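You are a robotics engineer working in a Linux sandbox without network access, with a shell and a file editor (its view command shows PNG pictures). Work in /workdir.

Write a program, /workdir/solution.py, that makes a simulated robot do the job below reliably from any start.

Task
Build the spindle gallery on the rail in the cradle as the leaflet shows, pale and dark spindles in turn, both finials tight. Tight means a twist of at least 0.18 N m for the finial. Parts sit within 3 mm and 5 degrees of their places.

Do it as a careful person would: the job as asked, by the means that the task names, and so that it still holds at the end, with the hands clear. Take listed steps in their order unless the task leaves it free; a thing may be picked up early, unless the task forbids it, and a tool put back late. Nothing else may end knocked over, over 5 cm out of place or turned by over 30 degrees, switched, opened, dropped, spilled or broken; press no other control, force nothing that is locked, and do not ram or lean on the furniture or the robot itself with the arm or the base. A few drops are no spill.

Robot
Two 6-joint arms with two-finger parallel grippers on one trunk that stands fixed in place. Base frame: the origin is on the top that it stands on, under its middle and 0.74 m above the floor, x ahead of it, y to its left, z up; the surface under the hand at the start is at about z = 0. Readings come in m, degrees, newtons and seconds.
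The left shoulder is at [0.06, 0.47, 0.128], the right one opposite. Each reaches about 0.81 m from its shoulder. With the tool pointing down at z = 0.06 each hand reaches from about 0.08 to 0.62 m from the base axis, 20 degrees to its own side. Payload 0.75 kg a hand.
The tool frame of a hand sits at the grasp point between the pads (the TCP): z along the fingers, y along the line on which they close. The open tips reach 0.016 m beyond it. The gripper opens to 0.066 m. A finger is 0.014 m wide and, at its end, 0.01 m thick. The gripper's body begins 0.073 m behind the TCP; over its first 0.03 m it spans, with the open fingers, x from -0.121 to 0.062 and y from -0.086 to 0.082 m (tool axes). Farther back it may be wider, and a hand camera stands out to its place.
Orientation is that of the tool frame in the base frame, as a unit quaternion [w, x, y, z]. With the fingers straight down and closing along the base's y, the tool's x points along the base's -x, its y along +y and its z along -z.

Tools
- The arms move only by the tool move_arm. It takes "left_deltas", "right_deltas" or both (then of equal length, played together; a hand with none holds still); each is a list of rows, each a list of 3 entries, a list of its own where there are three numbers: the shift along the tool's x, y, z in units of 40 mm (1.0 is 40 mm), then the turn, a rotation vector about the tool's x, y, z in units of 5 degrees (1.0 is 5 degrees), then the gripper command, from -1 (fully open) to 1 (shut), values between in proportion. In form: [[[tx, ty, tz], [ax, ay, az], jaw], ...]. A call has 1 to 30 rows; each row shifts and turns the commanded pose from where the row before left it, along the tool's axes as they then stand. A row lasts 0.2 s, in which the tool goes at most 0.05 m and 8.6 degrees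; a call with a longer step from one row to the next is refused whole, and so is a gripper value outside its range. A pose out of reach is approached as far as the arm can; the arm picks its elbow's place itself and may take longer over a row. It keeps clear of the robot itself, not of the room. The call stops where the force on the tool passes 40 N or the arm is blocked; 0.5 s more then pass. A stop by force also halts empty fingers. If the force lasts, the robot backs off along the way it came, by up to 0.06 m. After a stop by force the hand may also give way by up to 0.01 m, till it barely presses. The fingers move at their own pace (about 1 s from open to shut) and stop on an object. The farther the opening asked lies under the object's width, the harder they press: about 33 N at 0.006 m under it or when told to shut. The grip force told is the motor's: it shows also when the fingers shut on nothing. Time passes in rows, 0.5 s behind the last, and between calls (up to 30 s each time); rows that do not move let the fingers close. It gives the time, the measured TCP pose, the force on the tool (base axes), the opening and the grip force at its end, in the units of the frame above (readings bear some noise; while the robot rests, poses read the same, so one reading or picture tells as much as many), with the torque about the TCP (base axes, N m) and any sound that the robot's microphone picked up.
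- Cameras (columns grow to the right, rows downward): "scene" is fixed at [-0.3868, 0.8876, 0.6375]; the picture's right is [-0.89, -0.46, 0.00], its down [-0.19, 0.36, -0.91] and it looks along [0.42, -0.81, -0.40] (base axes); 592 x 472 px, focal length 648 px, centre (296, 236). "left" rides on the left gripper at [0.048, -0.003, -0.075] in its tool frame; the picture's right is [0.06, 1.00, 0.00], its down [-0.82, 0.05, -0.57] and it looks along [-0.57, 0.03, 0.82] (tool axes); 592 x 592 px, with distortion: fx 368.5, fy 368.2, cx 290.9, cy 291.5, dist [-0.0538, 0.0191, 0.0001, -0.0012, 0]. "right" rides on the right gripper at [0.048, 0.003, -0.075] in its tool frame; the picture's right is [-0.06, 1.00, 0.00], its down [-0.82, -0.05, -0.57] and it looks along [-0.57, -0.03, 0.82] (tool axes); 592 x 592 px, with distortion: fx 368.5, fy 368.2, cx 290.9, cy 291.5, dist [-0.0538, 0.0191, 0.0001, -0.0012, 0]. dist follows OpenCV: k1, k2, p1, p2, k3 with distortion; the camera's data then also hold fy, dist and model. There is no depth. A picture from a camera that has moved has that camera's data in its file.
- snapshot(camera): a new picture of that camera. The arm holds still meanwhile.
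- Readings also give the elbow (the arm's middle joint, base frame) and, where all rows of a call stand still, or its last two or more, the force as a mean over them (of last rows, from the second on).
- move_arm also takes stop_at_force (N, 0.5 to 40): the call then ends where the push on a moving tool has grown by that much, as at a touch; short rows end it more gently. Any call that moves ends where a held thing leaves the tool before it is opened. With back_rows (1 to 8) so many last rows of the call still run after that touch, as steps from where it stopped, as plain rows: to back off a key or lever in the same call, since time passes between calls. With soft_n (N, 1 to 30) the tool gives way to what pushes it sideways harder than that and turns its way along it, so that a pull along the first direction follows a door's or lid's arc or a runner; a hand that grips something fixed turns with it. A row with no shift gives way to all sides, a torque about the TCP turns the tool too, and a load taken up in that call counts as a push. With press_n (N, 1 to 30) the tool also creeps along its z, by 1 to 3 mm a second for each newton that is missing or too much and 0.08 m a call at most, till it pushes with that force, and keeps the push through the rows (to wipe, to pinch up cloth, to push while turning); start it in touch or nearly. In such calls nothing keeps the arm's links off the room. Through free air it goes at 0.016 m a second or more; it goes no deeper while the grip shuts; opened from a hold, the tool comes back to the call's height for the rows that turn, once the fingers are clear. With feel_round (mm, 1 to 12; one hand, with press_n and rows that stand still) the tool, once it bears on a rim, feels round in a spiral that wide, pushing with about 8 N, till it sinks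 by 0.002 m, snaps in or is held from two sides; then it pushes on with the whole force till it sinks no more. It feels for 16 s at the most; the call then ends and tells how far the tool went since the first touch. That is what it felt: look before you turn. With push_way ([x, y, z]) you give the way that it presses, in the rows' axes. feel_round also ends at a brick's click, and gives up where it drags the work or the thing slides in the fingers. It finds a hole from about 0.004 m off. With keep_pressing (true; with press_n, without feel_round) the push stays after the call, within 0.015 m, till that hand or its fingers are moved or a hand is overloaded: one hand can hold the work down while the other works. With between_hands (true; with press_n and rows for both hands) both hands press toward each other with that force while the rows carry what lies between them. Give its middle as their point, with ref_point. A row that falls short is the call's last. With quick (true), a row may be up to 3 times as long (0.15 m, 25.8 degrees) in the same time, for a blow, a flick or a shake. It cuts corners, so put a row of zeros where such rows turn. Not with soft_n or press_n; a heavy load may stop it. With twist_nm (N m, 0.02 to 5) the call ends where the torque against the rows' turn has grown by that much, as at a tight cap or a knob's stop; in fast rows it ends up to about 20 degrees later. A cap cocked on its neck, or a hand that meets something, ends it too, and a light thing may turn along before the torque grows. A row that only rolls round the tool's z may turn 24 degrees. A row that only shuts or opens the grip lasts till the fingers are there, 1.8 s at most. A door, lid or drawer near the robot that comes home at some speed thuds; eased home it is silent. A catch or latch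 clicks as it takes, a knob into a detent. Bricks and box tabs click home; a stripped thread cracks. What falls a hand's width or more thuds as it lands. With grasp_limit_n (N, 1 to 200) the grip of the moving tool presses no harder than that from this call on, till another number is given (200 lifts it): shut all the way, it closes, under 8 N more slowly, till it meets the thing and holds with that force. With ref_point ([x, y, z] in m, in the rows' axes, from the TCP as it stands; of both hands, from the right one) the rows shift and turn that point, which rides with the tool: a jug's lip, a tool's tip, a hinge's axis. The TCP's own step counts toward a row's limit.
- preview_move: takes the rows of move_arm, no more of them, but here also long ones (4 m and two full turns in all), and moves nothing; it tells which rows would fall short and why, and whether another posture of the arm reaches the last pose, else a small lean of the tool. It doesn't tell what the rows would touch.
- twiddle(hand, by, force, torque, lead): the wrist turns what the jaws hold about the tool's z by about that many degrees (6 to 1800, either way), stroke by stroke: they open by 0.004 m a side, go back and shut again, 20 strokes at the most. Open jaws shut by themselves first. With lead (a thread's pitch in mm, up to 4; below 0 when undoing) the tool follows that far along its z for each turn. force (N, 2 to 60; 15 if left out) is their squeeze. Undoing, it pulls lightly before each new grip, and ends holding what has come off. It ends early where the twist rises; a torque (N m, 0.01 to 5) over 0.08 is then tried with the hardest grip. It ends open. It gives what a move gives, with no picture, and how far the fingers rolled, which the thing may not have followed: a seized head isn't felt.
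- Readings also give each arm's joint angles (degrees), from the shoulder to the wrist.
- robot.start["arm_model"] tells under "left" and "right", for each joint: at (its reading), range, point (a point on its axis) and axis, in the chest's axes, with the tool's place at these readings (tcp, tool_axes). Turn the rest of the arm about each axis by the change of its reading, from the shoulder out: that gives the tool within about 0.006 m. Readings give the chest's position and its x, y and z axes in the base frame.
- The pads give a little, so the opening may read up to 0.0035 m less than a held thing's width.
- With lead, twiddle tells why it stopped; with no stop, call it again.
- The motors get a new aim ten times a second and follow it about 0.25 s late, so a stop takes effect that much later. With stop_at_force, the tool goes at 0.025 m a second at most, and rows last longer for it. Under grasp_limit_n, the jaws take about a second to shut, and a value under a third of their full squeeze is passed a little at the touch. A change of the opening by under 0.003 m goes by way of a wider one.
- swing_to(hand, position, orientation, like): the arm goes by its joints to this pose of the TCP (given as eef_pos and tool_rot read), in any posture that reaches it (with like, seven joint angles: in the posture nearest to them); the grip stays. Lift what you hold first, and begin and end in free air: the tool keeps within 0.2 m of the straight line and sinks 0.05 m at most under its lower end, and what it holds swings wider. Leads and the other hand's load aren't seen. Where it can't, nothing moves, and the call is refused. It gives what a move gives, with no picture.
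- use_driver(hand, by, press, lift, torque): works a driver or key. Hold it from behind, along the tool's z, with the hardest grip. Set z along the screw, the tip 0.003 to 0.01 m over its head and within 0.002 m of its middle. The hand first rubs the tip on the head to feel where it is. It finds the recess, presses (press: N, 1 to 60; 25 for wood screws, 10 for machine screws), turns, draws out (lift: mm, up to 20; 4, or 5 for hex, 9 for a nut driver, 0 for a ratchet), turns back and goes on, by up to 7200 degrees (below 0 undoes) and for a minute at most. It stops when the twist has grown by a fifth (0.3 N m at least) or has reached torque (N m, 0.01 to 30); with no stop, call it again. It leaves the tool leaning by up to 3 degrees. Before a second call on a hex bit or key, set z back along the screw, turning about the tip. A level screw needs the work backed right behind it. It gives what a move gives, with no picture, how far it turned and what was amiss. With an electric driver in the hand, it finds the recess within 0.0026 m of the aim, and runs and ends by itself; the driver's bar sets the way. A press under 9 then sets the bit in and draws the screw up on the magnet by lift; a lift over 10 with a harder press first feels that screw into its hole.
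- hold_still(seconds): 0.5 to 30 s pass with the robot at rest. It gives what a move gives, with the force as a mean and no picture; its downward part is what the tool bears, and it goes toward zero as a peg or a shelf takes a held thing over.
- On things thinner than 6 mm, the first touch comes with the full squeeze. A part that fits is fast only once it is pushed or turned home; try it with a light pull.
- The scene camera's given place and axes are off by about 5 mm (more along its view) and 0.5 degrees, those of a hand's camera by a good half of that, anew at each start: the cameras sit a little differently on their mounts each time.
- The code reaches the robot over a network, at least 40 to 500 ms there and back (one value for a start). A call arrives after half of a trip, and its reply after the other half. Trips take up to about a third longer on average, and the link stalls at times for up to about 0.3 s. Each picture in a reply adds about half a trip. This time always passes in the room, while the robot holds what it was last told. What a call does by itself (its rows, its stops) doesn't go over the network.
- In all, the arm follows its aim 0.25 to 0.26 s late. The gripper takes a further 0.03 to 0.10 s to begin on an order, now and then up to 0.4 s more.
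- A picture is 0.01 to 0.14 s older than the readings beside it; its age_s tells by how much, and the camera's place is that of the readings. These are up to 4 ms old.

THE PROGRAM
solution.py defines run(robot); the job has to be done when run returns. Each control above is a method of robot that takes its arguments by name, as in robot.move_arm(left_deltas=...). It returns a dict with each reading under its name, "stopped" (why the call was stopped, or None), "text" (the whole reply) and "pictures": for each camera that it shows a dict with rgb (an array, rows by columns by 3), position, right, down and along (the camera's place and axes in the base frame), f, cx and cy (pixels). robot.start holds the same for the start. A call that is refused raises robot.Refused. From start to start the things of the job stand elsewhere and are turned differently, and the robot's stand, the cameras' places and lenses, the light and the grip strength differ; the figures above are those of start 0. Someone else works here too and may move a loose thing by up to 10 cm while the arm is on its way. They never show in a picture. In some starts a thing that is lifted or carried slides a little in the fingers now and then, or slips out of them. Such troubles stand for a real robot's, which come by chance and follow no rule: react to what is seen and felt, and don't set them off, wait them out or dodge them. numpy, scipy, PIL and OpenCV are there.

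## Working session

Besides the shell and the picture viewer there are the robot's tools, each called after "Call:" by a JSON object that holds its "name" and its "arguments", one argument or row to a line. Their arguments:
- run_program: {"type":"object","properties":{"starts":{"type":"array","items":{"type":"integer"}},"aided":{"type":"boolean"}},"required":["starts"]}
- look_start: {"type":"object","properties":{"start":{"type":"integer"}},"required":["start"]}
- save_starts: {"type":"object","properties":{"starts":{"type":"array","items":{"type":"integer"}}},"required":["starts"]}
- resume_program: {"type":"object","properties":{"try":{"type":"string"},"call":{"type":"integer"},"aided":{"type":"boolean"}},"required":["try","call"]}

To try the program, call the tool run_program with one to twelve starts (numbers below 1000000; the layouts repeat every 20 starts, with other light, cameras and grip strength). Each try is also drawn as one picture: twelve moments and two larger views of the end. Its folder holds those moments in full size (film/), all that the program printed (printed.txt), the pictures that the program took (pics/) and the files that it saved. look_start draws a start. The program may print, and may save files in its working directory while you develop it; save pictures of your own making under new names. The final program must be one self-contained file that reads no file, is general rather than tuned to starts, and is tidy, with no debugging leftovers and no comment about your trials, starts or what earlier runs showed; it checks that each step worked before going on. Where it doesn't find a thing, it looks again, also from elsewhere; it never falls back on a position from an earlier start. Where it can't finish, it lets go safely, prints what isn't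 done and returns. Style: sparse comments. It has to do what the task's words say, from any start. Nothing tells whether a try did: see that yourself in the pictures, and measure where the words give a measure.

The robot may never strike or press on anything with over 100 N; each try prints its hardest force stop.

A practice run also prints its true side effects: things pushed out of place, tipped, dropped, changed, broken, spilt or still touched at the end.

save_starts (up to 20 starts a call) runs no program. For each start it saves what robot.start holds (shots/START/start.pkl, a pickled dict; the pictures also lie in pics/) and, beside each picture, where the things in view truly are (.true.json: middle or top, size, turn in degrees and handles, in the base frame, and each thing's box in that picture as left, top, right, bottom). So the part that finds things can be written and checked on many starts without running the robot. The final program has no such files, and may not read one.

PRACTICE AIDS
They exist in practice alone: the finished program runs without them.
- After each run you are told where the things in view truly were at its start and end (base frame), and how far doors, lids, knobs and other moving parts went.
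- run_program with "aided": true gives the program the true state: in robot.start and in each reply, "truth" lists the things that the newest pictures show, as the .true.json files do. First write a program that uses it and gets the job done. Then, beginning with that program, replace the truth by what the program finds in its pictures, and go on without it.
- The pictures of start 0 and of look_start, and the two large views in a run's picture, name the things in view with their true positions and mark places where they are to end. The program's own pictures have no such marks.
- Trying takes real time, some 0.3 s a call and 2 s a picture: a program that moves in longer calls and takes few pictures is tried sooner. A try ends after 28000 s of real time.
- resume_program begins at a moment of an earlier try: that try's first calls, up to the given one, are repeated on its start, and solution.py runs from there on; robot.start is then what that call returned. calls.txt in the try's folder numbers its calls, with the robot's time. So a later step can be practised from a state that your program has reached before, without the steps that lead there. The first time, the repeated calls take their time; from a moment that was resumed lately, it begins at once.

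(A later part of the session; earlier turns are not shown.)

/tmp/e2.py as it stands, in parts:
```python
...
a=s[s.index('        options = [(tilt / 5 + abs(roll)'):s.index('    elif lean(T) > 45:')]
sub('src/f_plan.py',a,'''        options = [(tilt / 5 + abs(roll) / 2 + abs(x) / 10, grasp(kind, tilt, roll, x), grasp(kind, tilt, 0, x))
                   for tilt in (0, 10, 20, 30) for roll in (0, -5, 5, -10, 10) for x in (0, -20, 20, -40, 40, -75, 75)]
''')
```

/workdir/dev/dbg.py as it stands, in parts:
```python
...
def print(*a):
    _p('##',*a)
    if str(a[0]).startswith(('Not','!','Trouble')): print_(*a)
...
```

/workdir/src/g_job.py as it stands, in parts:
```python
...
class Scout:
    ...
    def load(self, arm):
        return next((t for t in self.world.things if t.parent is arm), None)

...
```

View /tmp/a.png

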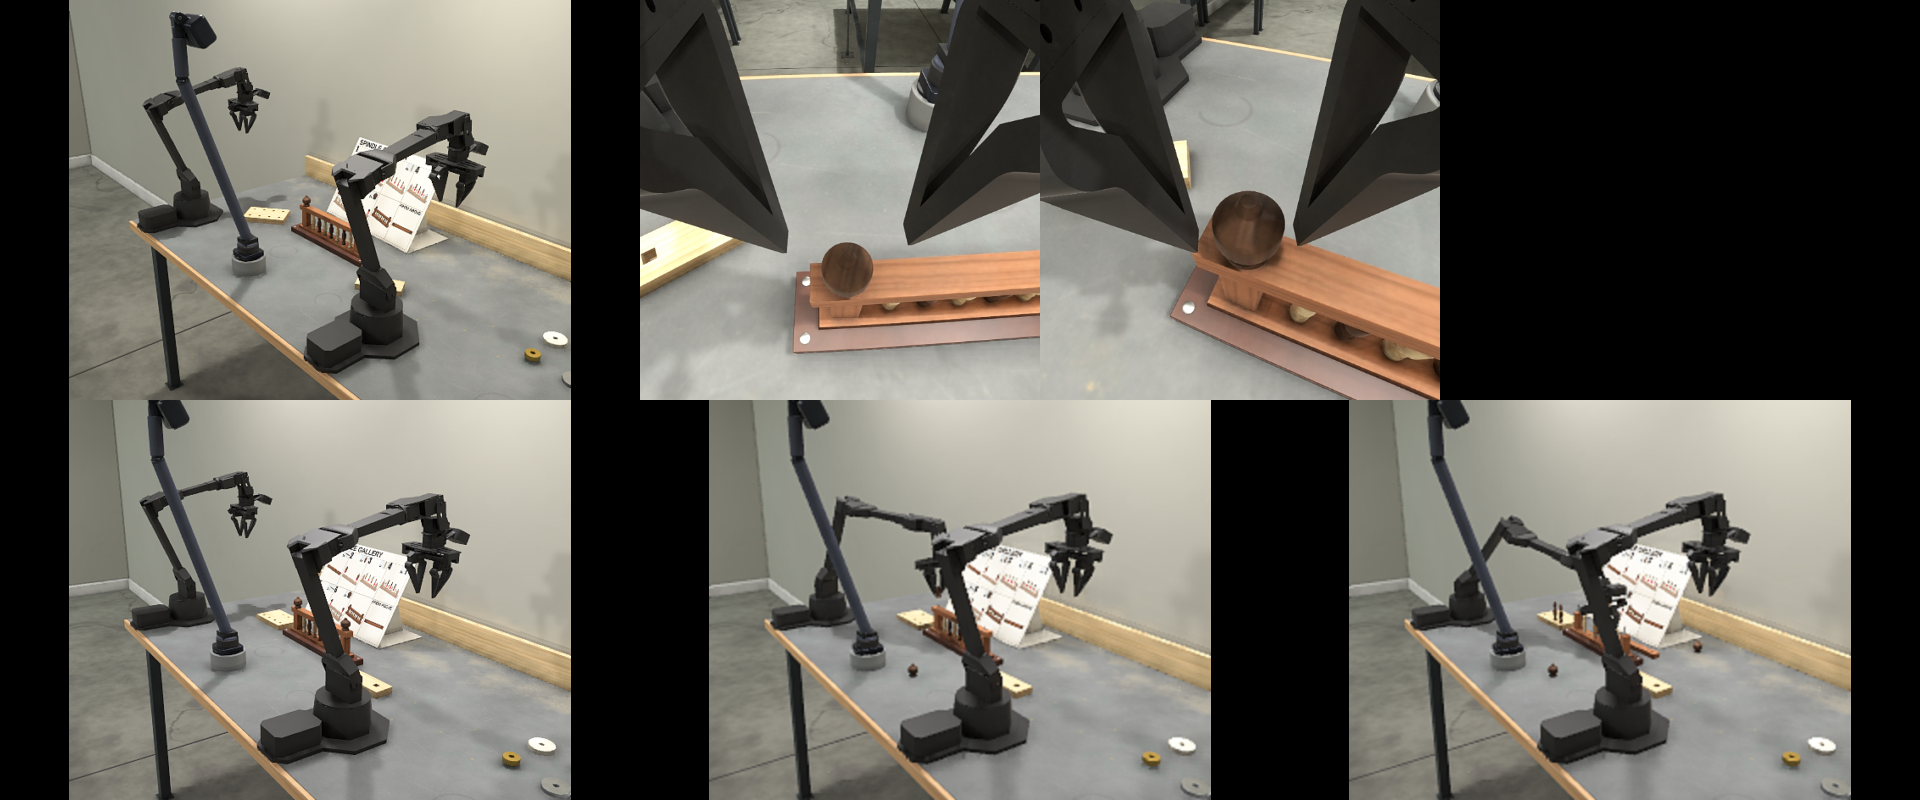

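```bash
cd /workdir; python - <<'E'
import glob,cv2,json,numpy as np
pics=sorted(p for p in glob.glob('runs/038_start228/pics/*.png') if 'scene' not in p)
c=[]
for i,p in enumerate(pics):
    j=json.load(open(p[:-4]+'.json'));pos=np.array(j['position']);R=np.c_[j['right'],j['down'],j['along']]
    P=(np.array([[.29,-.128,.05],[.29,.052,.05]])-pos)@R;uv=P[:,:2]/P[:,2:]*j['f']+[j['cx'],j['cy']]
    if i>105 and (P[:,2]>0).all() and (uv>10).all() and (uv<582).all(): c.append((abs(pos[0]-.29)/pos[2],i,p))
c.sort(reverse=True);print(len(pics),[(round(a,2),i) for a,i,p in c[:8]])
cv2.imwrite('/tmp/a.png',np.hstack([cv2.imread(p)[::-1,::-1] for a,i,p in c[:2]]+[cv2.imread(pics[-1])[::-1,::-1]]))
E
```

```text
192 [(np.float64(0.03), 170), (np.float64(0.02), 171), (np.float64(0.02), 168), (np.float64(0.02), 169), (np.float64(0.02), 107), (np.float64(0.01), 108), (np.float64(0.0), 143), (np.float64(0.0), 111)]
```

View /tmp/a.png

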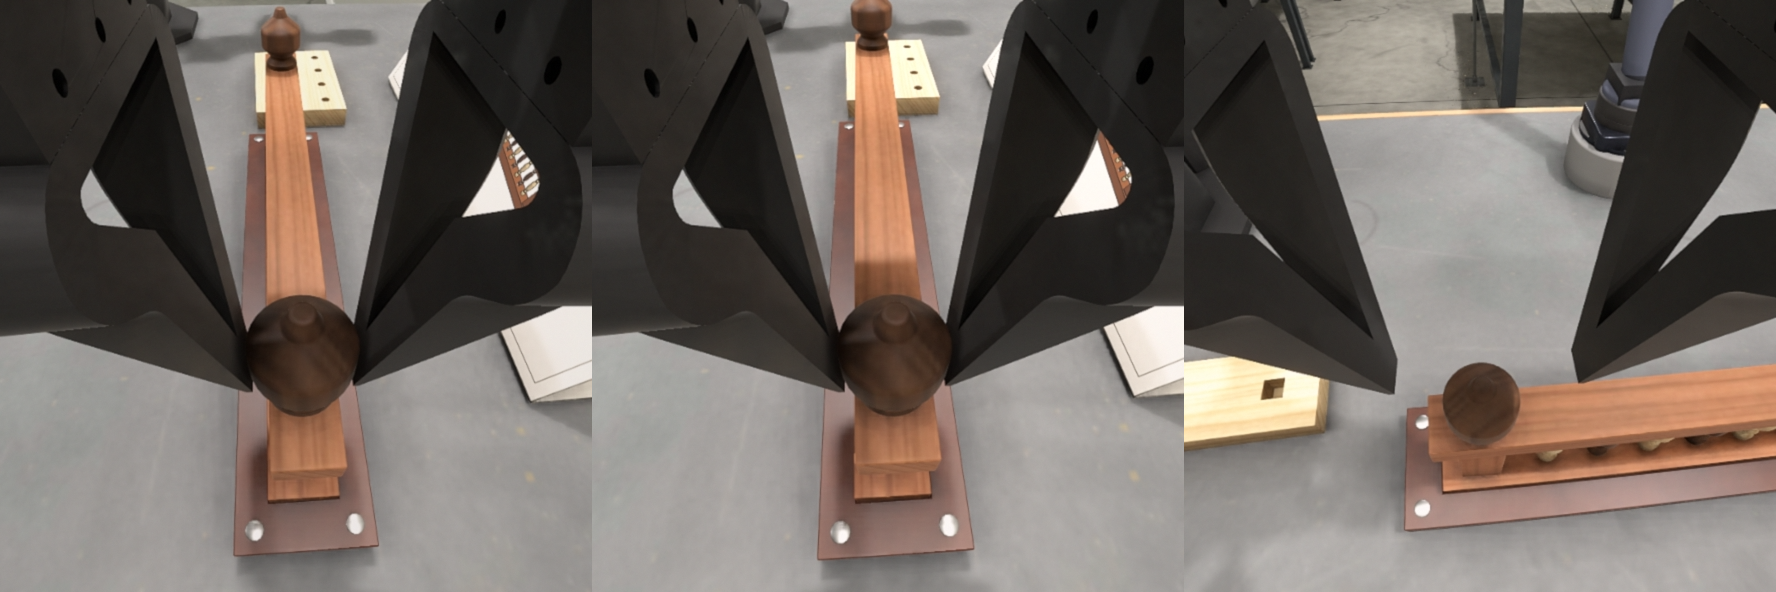

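```bash
cd /workdir && cmp solution.py /tmp/final_a.py && echo same; wc -l solution.py; python3 -m py_compile solution.py && echo compiles; grep -nE "open\(|pickle|imwrite|imread|truth|np\.save|np\.load" solution.py; grep -n "print(" solution.py; ls /workdir | head -50
```

```text
same
1590 solution.py
compiles
1562:                print("Trouble:", trouble)
1580:                print("Trouble:", trouble)
1588:        print("Not done: the parts were not all found, so nothing was built")
1590:        print("Not done:", kind)
__pycache__
b.sh
dev
f.sh
lay.py
pics
r.sh
runs
shots
solution.py
src
start0
```

Call:
{"name": "run_program", "arguments": {
  "starts": [232,233,234,235,236,237,238,239]
}}

```text
start 232: the program ran to its end; ended at 1099 s after 568 calls; force stops 0; side effects: none; picture: runs/039_start232/film.png
truly, at the start (base frame, m): top rail middle [0.143, -0.133, 0.008], turned -96.0 degrees; pale spindle middle [0.129, 0.277, 0.047], turned -61.0 degrees; dark spindle middle [0.164, 0.214, 0.047], turned -61.0 degrees; pale spindle middle [0.146, 0.245, 0.047], turned -61.0 degrees; dark spindle middle [0.181, 0.182, 0.047], turned -61.0 degrees; pale spindle middle [0.213, 0.241, 0.047], turned -61.0 degrees; dark spindle middle [0.178, 0.304, 0.047], turned -61.0 degrees; pale spindle middle [0.195, 0.272, 0.047], turned -61.0 degrees; corner post middle [0.211, -0.357, 0.054], turned -97.0 degrees; corner post middle [0.202, -0.427, 0.054], turned -97.0 degrees; finial middle [0.329, -0.442, 0.018], turned -61.0 degrees; finial middle [0.466, -0.286, 0.018], turned 124.0 degrees; leaflet middle [0.437, -0.03, 0.133], turned -84.0 degrees; bottom rail middle [0.24, -0.088, 0.018], turned -90.0 degrees; spindle rack middle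 [0.18, 0.243, 0.01], turned -61.0 degrees; post rack middle [0.206, -0.392, 0.01], turned -97.0 degrees
truly, at the end (base frame, m): top rail middle [0.24, -0.088, 0.091], turned -90.0 degrees; pale spindle middle [0.24, -0.177, 0.055], turned -90.0 degrees; dark spindle middle [0.24, -0.088, 0.055], turned -76.0 degrees; pale spindle middle [0.24, -0.118, 0.055], turned -90.0 degrees; dark spindle middle [0.24, -0.027, 0.055], turned -90.0 degrees; pale spindle middle [0.24, 0.002, 0.055], turned -90.0 degrees; dark spindle middle [0.24, -0.148, 0.055], turned -104.0 degrees; pale spindle middle [0.24, -0.057, 0.055], turned -90.0 degrees; corner post middle [0.24, -0.216, 0.062], turned -2.0 degrees; corner post middle [0.24, 0.041, 0.062], turned -2.0 degrees; finial middle [0.24, 0.041, 0.117], turned -31.0 degrees; finial middle [0.24, -0.216, 0.117], turned -21.0 degrees; post rack middle [0.206, -0.392, 0.01], turned -97.0 degrees; spindle rack middle [0.178, 0.245, 0.01], turned -61.0 degrees

start 233: the program ran to its end; ended at 806 s after 548 calls; force stops 0; side effects: none; picture: runs/039_start233/film.png
truly, at the start (base frame, m): top rail middle [0.38, -0.009, 0.008], turned -90.0 degrees; pale spindle middle [0.129, 0.278, 0.047], turned -78.0 degrees; dark spindle middle [0.144, 0.208, 0.047], turned -78.0 degrees; pale spindle middle [0.137, 0.243, 0.047], turned -78.0 degrees; dark spindle middle [0.152, 0.173, 0.047], turned -78.0 degrees; pale spindle middle [0.199, 0.22, 0.047], turned -78.0 degrees; dark spindle middle [0.184, 0.29, 0.047], turned -78.0 degrees; pale spindle middle [0.192, 0.255, 0.047], turned -78.0 degrees; corner post middle [0.373, -0.292, 0.054], turned -108.0 degrees; corner post middle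 [0.351, -0.358, 0.054], turned -108.0 degrees; finial middle [0.145, -0.283, 0.018], turned 40.0 degrees; finial middle [0.097, -0.097, 0.018], turned -143.0 degrees; bottom rail middle [0.29, -0.038, 0.018], turned -90.0 degrees; leaflet middle [0.546, -0.014, 0.133], turned -85.0 degrees; spindle rack middle [0.168, 0.231, 0.01], turned -78.0 degrees; post rack middle [0.362, -0.325, 0.01], turned -108.0 degrees
truly, at the end (base frame, m): top rail middle [0.291, -0.038, 0.091], turned -90.0 degrees; pale spindle middle [0.291, -0.128, 0.055], turned -105.0 degrees; dark spindle middle [0.29, 0.022, 0.055], turned -90.0 degrees; pale spindle middle [0.291, -0.068, 0.055], turned -90.0 degrees; dark spindle middle [0.29, -0.038, 0.055], turned -90.0 degrees; pale spindle middle [0.29, 0.052, 0.055], turned -150.0 degrees; dark spindle middle [0.291, -0.098, 0.055], turned -116.0 degrees; pale spindle middle [0.29, -0.008, 0.055], turned -49.0 degrees; corner post middle [0.291, -0.165, 0.062], turned -91.0 degrees; corner post middle [0.29, 0.09, 0.062], turned -2.0 degrees; finial middle [0.291, -0.165, 0.117], turned 29.0 degrees; finial middle [0.291, 0.09, 0.117], turned 163.0 degrees; post rack middle [0.362, -0.325, 0.01], turned -108.0 degrees; spindle rack middle [0.166, 0.236, 0.01], turned -78.0 degrees; guide disc middle [0.36, -0.768, 0.006], turned -90.0 degrees

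start 234: the program ran to its end; ended at 809 s after 564 calls; force stops 0; side effects: none; picture: runs/039_start234/film.png
truly, at the start (base frame, m): top rail middle [0.212, 0.305, 0.008], turned 85.0 degrees; pale spindle middle [0.055, 0.21, 0.047], turned -98.0 degrees; dark spindle middle [0.046, 0.139, 0.047], turned -98.0 degrees; pale spindle middle [0.05, 0.175, 0.047], turned -98.0 degrees; dark spindle middle [0.041, 0.103, 0.047], turned -98.0 degrees; pale spindle middle [0.101, 0.131, 0.047], turned -98.0 degrees; dark spindle middle [0.111, 0.203, 0.047], turned -98.0 degrees; pale spindle middle [0.106, 0.167, 0.047], turned -98.0 degrees; corner post middle [0.173, -0.298, 0.054], turned -93.0 degrees; corner post middle [0.17, -0.368, 0.054], turned -93.0 degrees; finial middle [0.031, -0.331, 0.018], turned 98.0 degrees; finial middle [0.367, -0.249, 0.018], turned -62.0 degrees; leaflet middle [0.456, 0.006, 0.133], turned -92.0 degrees; post rack middle [0.171, -0.333, 0.01], turned -93.0 degrees; spindle rack middle [0.076, 0.153, 0.01], turned -98.0 degrees; guide disc middle [0.26, -0.768, 0.006], turned -90.0 degrees
truly, at the end (base frame, m): top rail middle [0.19, -0.037, 0.091], turned 90.0 degrees; pale spindle middle [0.19, -0.127, 0.055], turned -90.0 degrees; dark spindle middle [0.19, -0.037, 0.055], turned -120.0 degrees; pale spindle middle [0.19, -0.067, 0.055], turned -90.0 degrees; dark spindle middle [0.19, 0.023, 0.055], turned 110.0 degrees; pale spindle middle [0.19, 0.053, 0.055], turned -147.0 degrees; dark spindle middle [0.19, -0.097, 0.055], turned -103.0 degrees; pale spindle middle [0.19, -0.007, 0.055], turned -75.0 degrees; corner post middle [0.19, 0.09, 0.062], turned -92.0 degrees;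 corner post middle [0.19, -0.166, 0.062], turned -92.0 degrees; finial middle [0.19, -0.166, 0.117], turned 74.0 degrees; finial middle [0.19, 0.09, 0.117], turned -125.0 degrees; post rack middle [0.17, -0.335, 0.01], turned -92.0 degrees; guide disc middle [0.26, -0.768, 0.006], turned -90.0 degrees
Trouble: the finial is not where it was

start 235: the program ran to its end; ended at 778 s after 574 calls; force stops 0; side effects: none; picture: runs/039_start235/film.png
truly, at the start (base frame, m): top rail middle [0.129, -0.033, 0.008], turned -85.0 degrees; pale spindle middle [0.063, 0.29, 0.047], turned -56.0 degrees; dark spindle middle [0.103, 0.23, 0.047], turned -56.0 degrees; pale spindle middle [0.083, 0.26, 0.047], turned -56.0 degrees; dark spindle middle [0.109, 0.321, 0.047], turned -56.0 degrees; pale spindle middle [0.129, 0.291, 0.047], turned -56.0 degrees; corner post middle [0.19, -0.282, 0.054], turned -79.0 degrees; corner post middle [0.203, -0.351, 0.054], turned -79.0 degrees; finial middle [0.362, -0.04, 0.018], turned 172.0 degrees; finial middle [0.004, -0.304, 0.018], turned 172.0 degrees; bottom rail middle [0.24, -0.038, 0.018], turned -90.0 degrees; leaflet middle [0.506, 0.074, 0.133], turned -91.0 degrees; spindle rack middle [0.116, 0.261, 0.01], turned -56.0 degrees; post rack middle [0.197, -0.317, 0.01], turned -79.0 degrees
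truly, at the end (base frame, m): top rail middle [0.24, -0.038, 0.091], turned -90.0 degrees; pale spindle middle [0.24, -0.128, 0.055], turned -59.0 degrees; dark spindle middle [0.24, -0.098, 0.055], turned -76.0 degrees; pale spindle middle [0.24, -0.068, 0.055], turned -88.0 degrees; dark spindle middle [0.24, 0.022, 0.055], turned -75.0 degrees; pale spindle middle [0.24, 0.052, 0.055], turned -80.0 degrees; dark spindle middle [0.24, -0.038, 0.055], turned -75.0 degrees; pale spindle middle [0.24, -0.008, 0.055], turned -75.0 degrees; corner post middle [0.24, -0.166, 0.062], turned -2.0 degrees; corner post middle [0.24, 0.09, 0.062], turned -2.0 degrees; finial middle [0.24, 0.09, 0.117], turned 134.0 degrees; finial middle [0.241, -0.166, 0.117], turned 100.0 degrees; post rack middle [0.196, -0.315, 0.01], turned -79.0 degrees; spindle rack middle [0.115, 0.266, 0.01], turned -56.0 degrees; guide disc middle [0.31, -0.768, 0.006], turned -90.0 degrees

start 236: the program ran to its end; ended at 771 s after 541 calls; force stops 0; side effects: none; picture: runs/039_start236/film.png
truly, at the start (base frame, m): top rail middle [0.337, -0.048, 0.008], turned -99.0 degrees; pale spindle middle [0.123, 0.237, 0.047], turned -56.0 degrees; dark spindle middle [0.163, 0.177, 0.047], turned -56.0 degrees; pale spindle middle [0.143, 0.207, 0.047], turned -56.0 degrees; dark spindle middle [0.183, 0.148, 0.047], turned -56.0 degrees; pale spindle middle [0.21, 0.209, 0.047], turned -56.0 degrees; dark spindle middle [0.17, 0.268, 0.047], turned -56.0 degrees; pale spindle middle [0.19, 0.238, 0.047], turned -56.0 degrees; corner post middle [0.192, -0.375, 0.054], turned -91.0 degrees; corner post middle [0.191, -0.445, 0.054], turned -91.0 degrees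; finial middle [0.121, -0.109, 0.018], turned 131.0 degrees; finial middle [0.134, -0.308, 0.018], turned 36.0 degrees; leaflet middle [0.499, -0.151, 0.133], turned -92.0 degrees; bottom rail middle [0.24, -0.088, 0.018], turned -90.0 degrees; spindle rack middle [0.177, 0.208, 0.01], turned -56.0 degrees; post rack middle [0.191, -0.41, 0.01], turned -91.0 degrees
truly, at the end (base frame, m): top rail middle [0.241, -0.087, 0.091], turned -90.0 degrees; pale spindle middle [0.241, -0.177, 0.055], turned -88.0 degrees; dark spindle middle [0.24, -0.087, 0.055], turned -75.0 degrees; pale spindle middle [0.24, -0.117, 0.055], turned -89.0 degrees; dark spindle middle [0.24, -0.147, 0.055], turned -58.0 degrees; pale spindle middle [0.24, 0.003, 0.055], turned -90.0 degrees; dark spindle middle [0.24, -0.027, 0.055], turned -90.0 degrees; pale spindle middle [0.24, -0.057, 0.055], turned 45.0 degrees; corner post middle [0.24, 0.04, 0.062], turned -2.0 degrees; corner post middle [0.241, -0.215, 0.062], turned -2.0 degrees; finial middle [0.241, 0.04, 0.117], turned 89.0 degrees; finial middle [0.241, -0.215, 0.117], turned 23.0 degrees; post rack middle [0.19, -0.41, 0.01], turned -91.0 degrees; spindle rack middle [0.175, 0.211, 0.01], turned -56.0 degrees; leaflet middle [0.499, -0.151, 0.133], turned -92.0 degrees; guide disc middle [0.31, -0.818, 0.006], turned -90.0 degrees

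start 237: the program ran to its end; ended at 837 s after 515 calls; force stops 0; side effects: none; picture: runs/039_start237/film.png
truly, at the start (base frame, m): top rail middle [0.4, 0.01, 0.008], turned -85.0 degrees; pale spindle middle [0.331, 0.389, 0.047], turned -89.0 degrees; dark spindle middle [0.333, 0.317, 0.047], turned -89.0 degrees; pale spindle middle [0.332, 0.353, 0.047], turned -89.0 degrees; dark spindle middle [0.333, 0.281, 0.047], turned -89.0 degrees; pale spindle middle [0.389, 0.318, 0.047], turned -89.0 degrees; dark spindle middle [0.387, 0.39, 0.047], turned -89.0 degrees; pale spindle middle [0.388, 0.354, 0.047], turned -89.0 degrees; corner post middle [0.39, -0.207, 0.054], turned -94.0 degrees; corner post middle [0.385, -0.277, 0.054], turned -94.0 degrees; finial middle [0.2, -0.025, 0.018], turned 28.0 degrees; finial middle [0.136, -0.26, 0.018], turned -79.0 degrees; bottom rail middle [0.29, 0.012, 0.018], turned -90.0 degrees; leaflet middle [0.549, -0.065, 0.133], turned -87.0 degrees; spindle rack middle [0.36, 0.335, 0.01], turned -89.0 degrees; post rack middle [0.388, -0.242, 0.01], turned -94.0 degrees
truly, at the end (base frame, m): top rail middle [0.29, 0.013, 0.091], turned -90.0 degrees; pale spindle middle [0.29, -0.077, 0.055], turned -104.0 degrees; dark spindle middle [0.29, 0.073, 0.055], turned -149.0 degrees; pale spindle middle [0.29, 0.043, 0.055], turned -60.0 degrees; dark spindle middle [0.29, 0.013, 0.055], turned -89.0 degrees; pale spindle middle [0.29, -0.017, 0.055], turned -135.0 degrees; dark spindle middle [0.29, -0.047, 0.055], turned -166.0 degrees; pale spindle middle [0.29, 0.103, 0.055], turned -89.0 degrees; corner post middle [0.29, 0.14, 0.062], turned -2.0 degrees; corner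 post middle [0.29, -0.115, 0.062], turned -2.0 degrees; finial middle [0.29, 0.14, 0.117], turned 84.0 degrees; finial middle [0.29, -0.115, 0.117], turned -86.0 degrees; spindle rack middle [0.358, 0.337, 0.01], turned -88.0 degrees; post rack middle [0.387, -0.243, 0.01], turned -94.0 degrees; guide disc middle [0.36, -0.718, 0.006], turned -90.0 degrees

start 238: the program ran to its end; ended at 816 s after 536 calls; force stops 0; side effects: none; picture: runs/039_start238/film.png
truly, at the start (base frame, m): top rail middle [0.398, -0.043, 0.008], turned -87.0 degrees; pale spindle middle [0.144, 0.306, 0.047], turned -86.0 degrees; dark spindle middle [0.149, 0.234, 0.047], turned -86.0 degrees; pale spindle middle [0.146, 0.27, 0.047], turned -86.0 degrees; dark spindle middle [0.151, 0.198, 0.047], turned -86.0 degrees; pale spindle middle [0.205, 0.238, 0.047], turned -86.0 degrees; dark spindle middle [0.199, 0.31, 0.047], turned -86.0 degrees; pale spindle middle [0.202, 0.274, 0.047], turned -86.0 degrees; corner post middle [0.215, -0.314, 0.054], turned -82.0 degrees; corner post middle [0.225, -0.384, 0.054], turned -82.0 degrees; finial middle [0.345, -0.217, 0.018], turned 117.0 degrees; finial middle [0.435, -0.311, 0.018], turned 54.0 degrees; bottom rail middle [0.29, -0.038, 0.018], turned -90.0 degrees; spindle rack middle [0.175, 0.254, 0.01], turned -86.0 degrees; leaflet middle [0.543, 0.032, 0.133], turned -94.0 degrees; post rack middle [0.22, -0.349, 0.01], turned -82.0 degrees
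truly, at the end (base frame, m): top rail middle [0.291, -0.038, 0.091], turned -90.0 degrees; pale spindle middle [0.29, -0.127, 0.055], turned -77.0 degrees; dark spindle middle [0.29, 0.022, 0.055], turned -104.0 degrees; pale spindle middle [0.29, -0.067, 0.055], turned -90.0 degrees; dark spindle middle [0.29, -0.038, 0.055], turned -90.0 degrees; pale spindle middle [0.29, 0.052, 0.055], turned -150.0 degrees; dark spindle middle [0.29, -0.098, 0.055], turned -102.0 degrees; pale spindle middle [0.29, -0.008, 0.055], turned -59.0 degrees; corner post middle [0.29, -0.166, 0.062], turned -2.0 degrees; corner post middle [0.29, 0.091, 0.062], turned -2.0 degrees; finial middle [0.291, -0.166, 0.117], turned 13.0 degrees; finial middle [0.29, 0.091, 0.117], turned 69.0 degrees; post rack middle [0.219, -0.35, 0.01], turned -82.0 degrees; spindle rack middle [0.174, 0.254, 0.01], turned -85.0 degrees; guide disc middle [0.36, -0.768, 0.006], turned -90.0 degrees

start 239: the program ran to its end; ended at 853 s after 510 calls; force stops 0; side effects: none; picture: runs/039_start239/film.png
truly, at the start (base frame, m): top rail middle [0.426, 0.015, 0.008], turned -94.0 degrees; pale spindle middle [0.401, 0.374, 0.047], turned -94.0 degrees; dark spindle middle [0.396, 0.302, 0.047], turned -94.0 degrees; pale spindle middle [0.398, 0.338, 0.047], turned -94.0 degrees; dark spindle middle [0.393, 0.266, 0.047], turned -94.0 degrees; pale spindle middle [0.452, 0.298, 0.047], turned -94.0 degrees; dark spindle middle [0.457, 0.37, 0.047], turned -94.0 degrees; pale spindle middle [0.454, 0.334, 0.047], turned -94.0 degrees; corner post middle [0.331, -0.281, 0.054], turned -95.0 degrees; corner post middle [0.325, -0.351, 0.054], turned -95.0 degrees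; finial middle [0.215, -0.114, 0.018], turned 122.0 degrees; finial middle [0.272, -0.145, 0.018], turned 3.0 degrees; bottom rail middle [0.34, 0.012, 0.018], turned -90.0 degrees; spindle rack middle [0.425, 0.318, 0.01], turned -94.0 degrees; leaflet middle [0.587, 0.0, 0.133], turned -86.0 degrees; post rack middle [0.328, -0.316, 0.01], turned -95.0 degrees
truly, at the end (base frame, m): top rail middle [0.34, 0.013, 0.091], turned -90.0 degrees; pale spindle middle [0.34, -0.078, 0.055], turned -105.0 degrees; dark spindle middle [0.34, 0.073, 0.055], turned -149.0 degrees; pale spindle middle [0.34, -0.018, 0.055], turned -74.0 degrees; dark spindle middle [0.34, 0.012, 0.055], turned -90.0 degrees; pale spindle middle [0.34, 0.102, 0.055], turned -165.0 degrees; dark spindle middle [0.34, -0.048, 0.055], turned -168.0 degrees; pale spindle middle [0.34, 0.042, 0.055], turned -60.0 degrees; corner post middle [0.34, 0.14, 0.062], turned 88.0 degrees; corner post middle [0.34, -0.116, 0.062], turned -2.0 degrees; finial middle [0.34, 0.14, 0.117], turned 96.0 degrees; finial middle [0.341, -0.116, 0.117], turned 85.0 degrees; post rack middle [0.328, -0.316, 0.01], turned -95.0 degrees; spindle rack middle [0.422, 0.319, 0.01], turned -94.0 degrees; guide disc middle [0.41, -0.718, 0.006], turned -90.0 degrees; rubber drum middle [0.41, -0.818, 0.025], turned -90.0 degrees
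```

View /workdir/runs/039_start232/film.png

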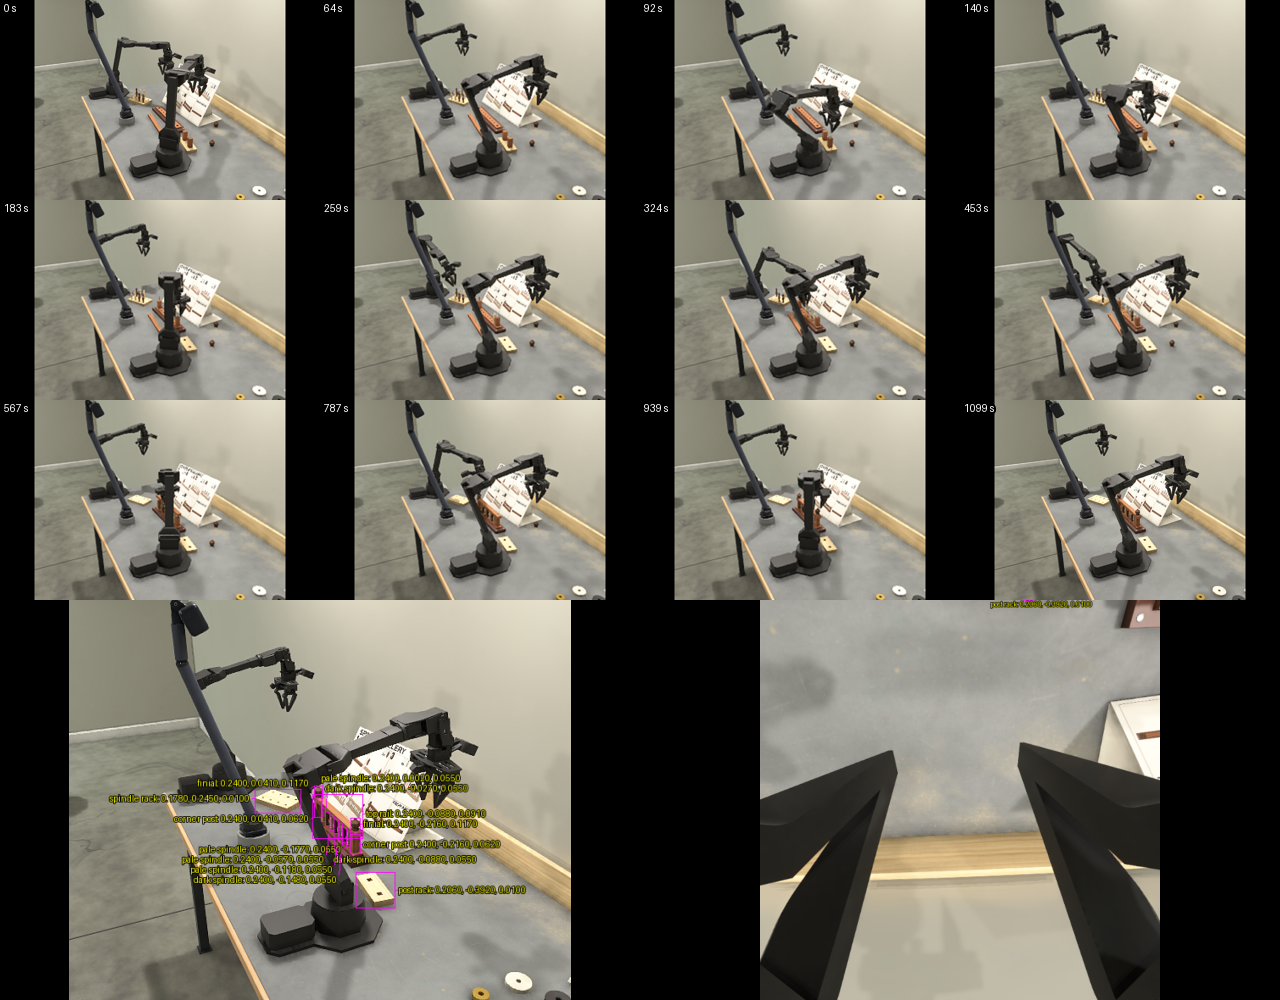

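View /workdir/runs/039_start234/film.png

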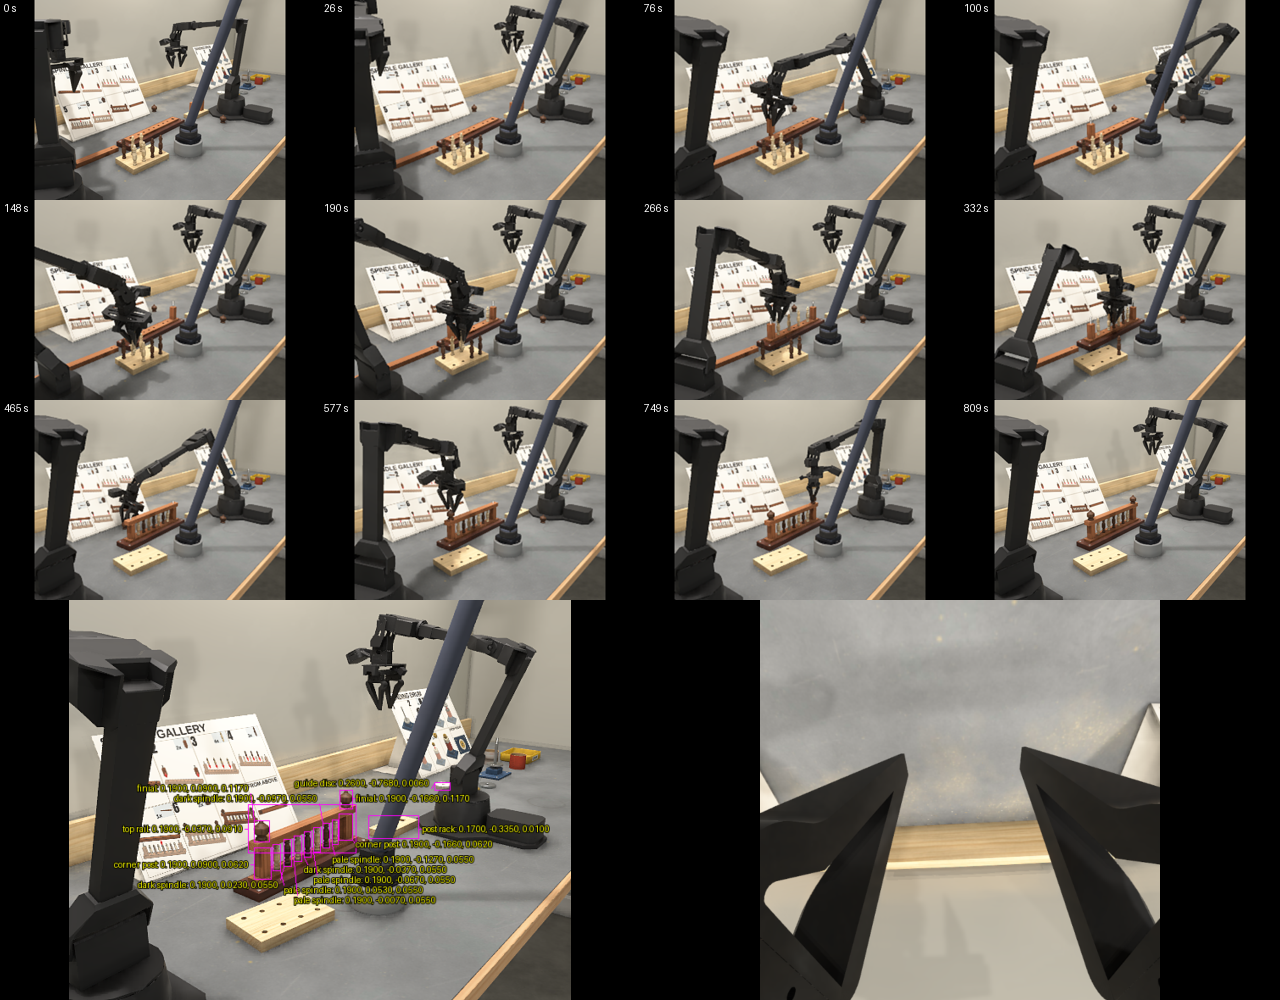

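```bash
cd /workdir; for d in runs/038_start2* runs/039_start2*; do echo "$d: $(tr '\n' '|' < $d/printed.txt)"; done; grep -n "twist_nm\|torque=" solution.py; tail -25 runs/039_start232/calls.txt | cut -c1-220
```

```text
runs/038_start220: Trouble: the finial is not where it was|
runs/038_start221: 
runs/038_start222: 
runs/038_start223: 
runs/038_start224: 
runs/038_start225: 
runs/038_start226: 
runs/038_start227: Trouble: the top rail is not where it was|
runs/038_start228: 
runs/038_start229: Trouble: the finial is not where it was|
runs/038_start230: 
runs/038_start231: 
runs/039_start232: 
runs/039_start233: 
runs/039_start234: Trouble: the finial is not where it was|
runs/039_start235: 
runs/039_start236: 
runs/039_start237: 
runs/039_start238: 
runs/039_start239: 
751:            if "left the tool" in self.reply["stopped"] or not {"stop_at_force", "twist_nm"} & set(options):
1440:            arm.roll(STROKE - arm.q[5], twist_nm=0.08, grasp_limit_n=15, press_n=5)
1498:                snug = not arm.roll(STROKE - arm.q[5], twist_nm=0.08, grasp_limit_n=15, **feed)
1500:            elif arm.roll(49, step=5, twist_nm=max(0.25 - 0.02 * tries, 0.19)):  # slipping pads creep off in long strokes
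544 1042.0 s snapshot
545 1044.7 s move_arm
546 1048.3 s move_arm
547 1049.7 s move_arm
548 1051.4 s move_arm
549 1055.0 s move_arm
550 1055.6 s snapshot
551 1058.0 s move_arm
552 1058.5 s snapshot
553 1061.4 s move_arm
554 1065.8 s move_arm
555 1067.3 s move_arm
556 1068.8 s move_arm
557 1071.7 s move_arm
558 1072.1 s snapshot
559 1074.7 s move_arm
560 1075.3 s snapshot
561 1077.8 s move_arm
562 1081.1 s move_arm
563 1083.7 s move_arm
564 1085.1 s move_arm
565 1087.1 s move_arm
566 1087.6 s snapshot
567 1095.8 s move_arm
568 1098.5 s move_arm
```

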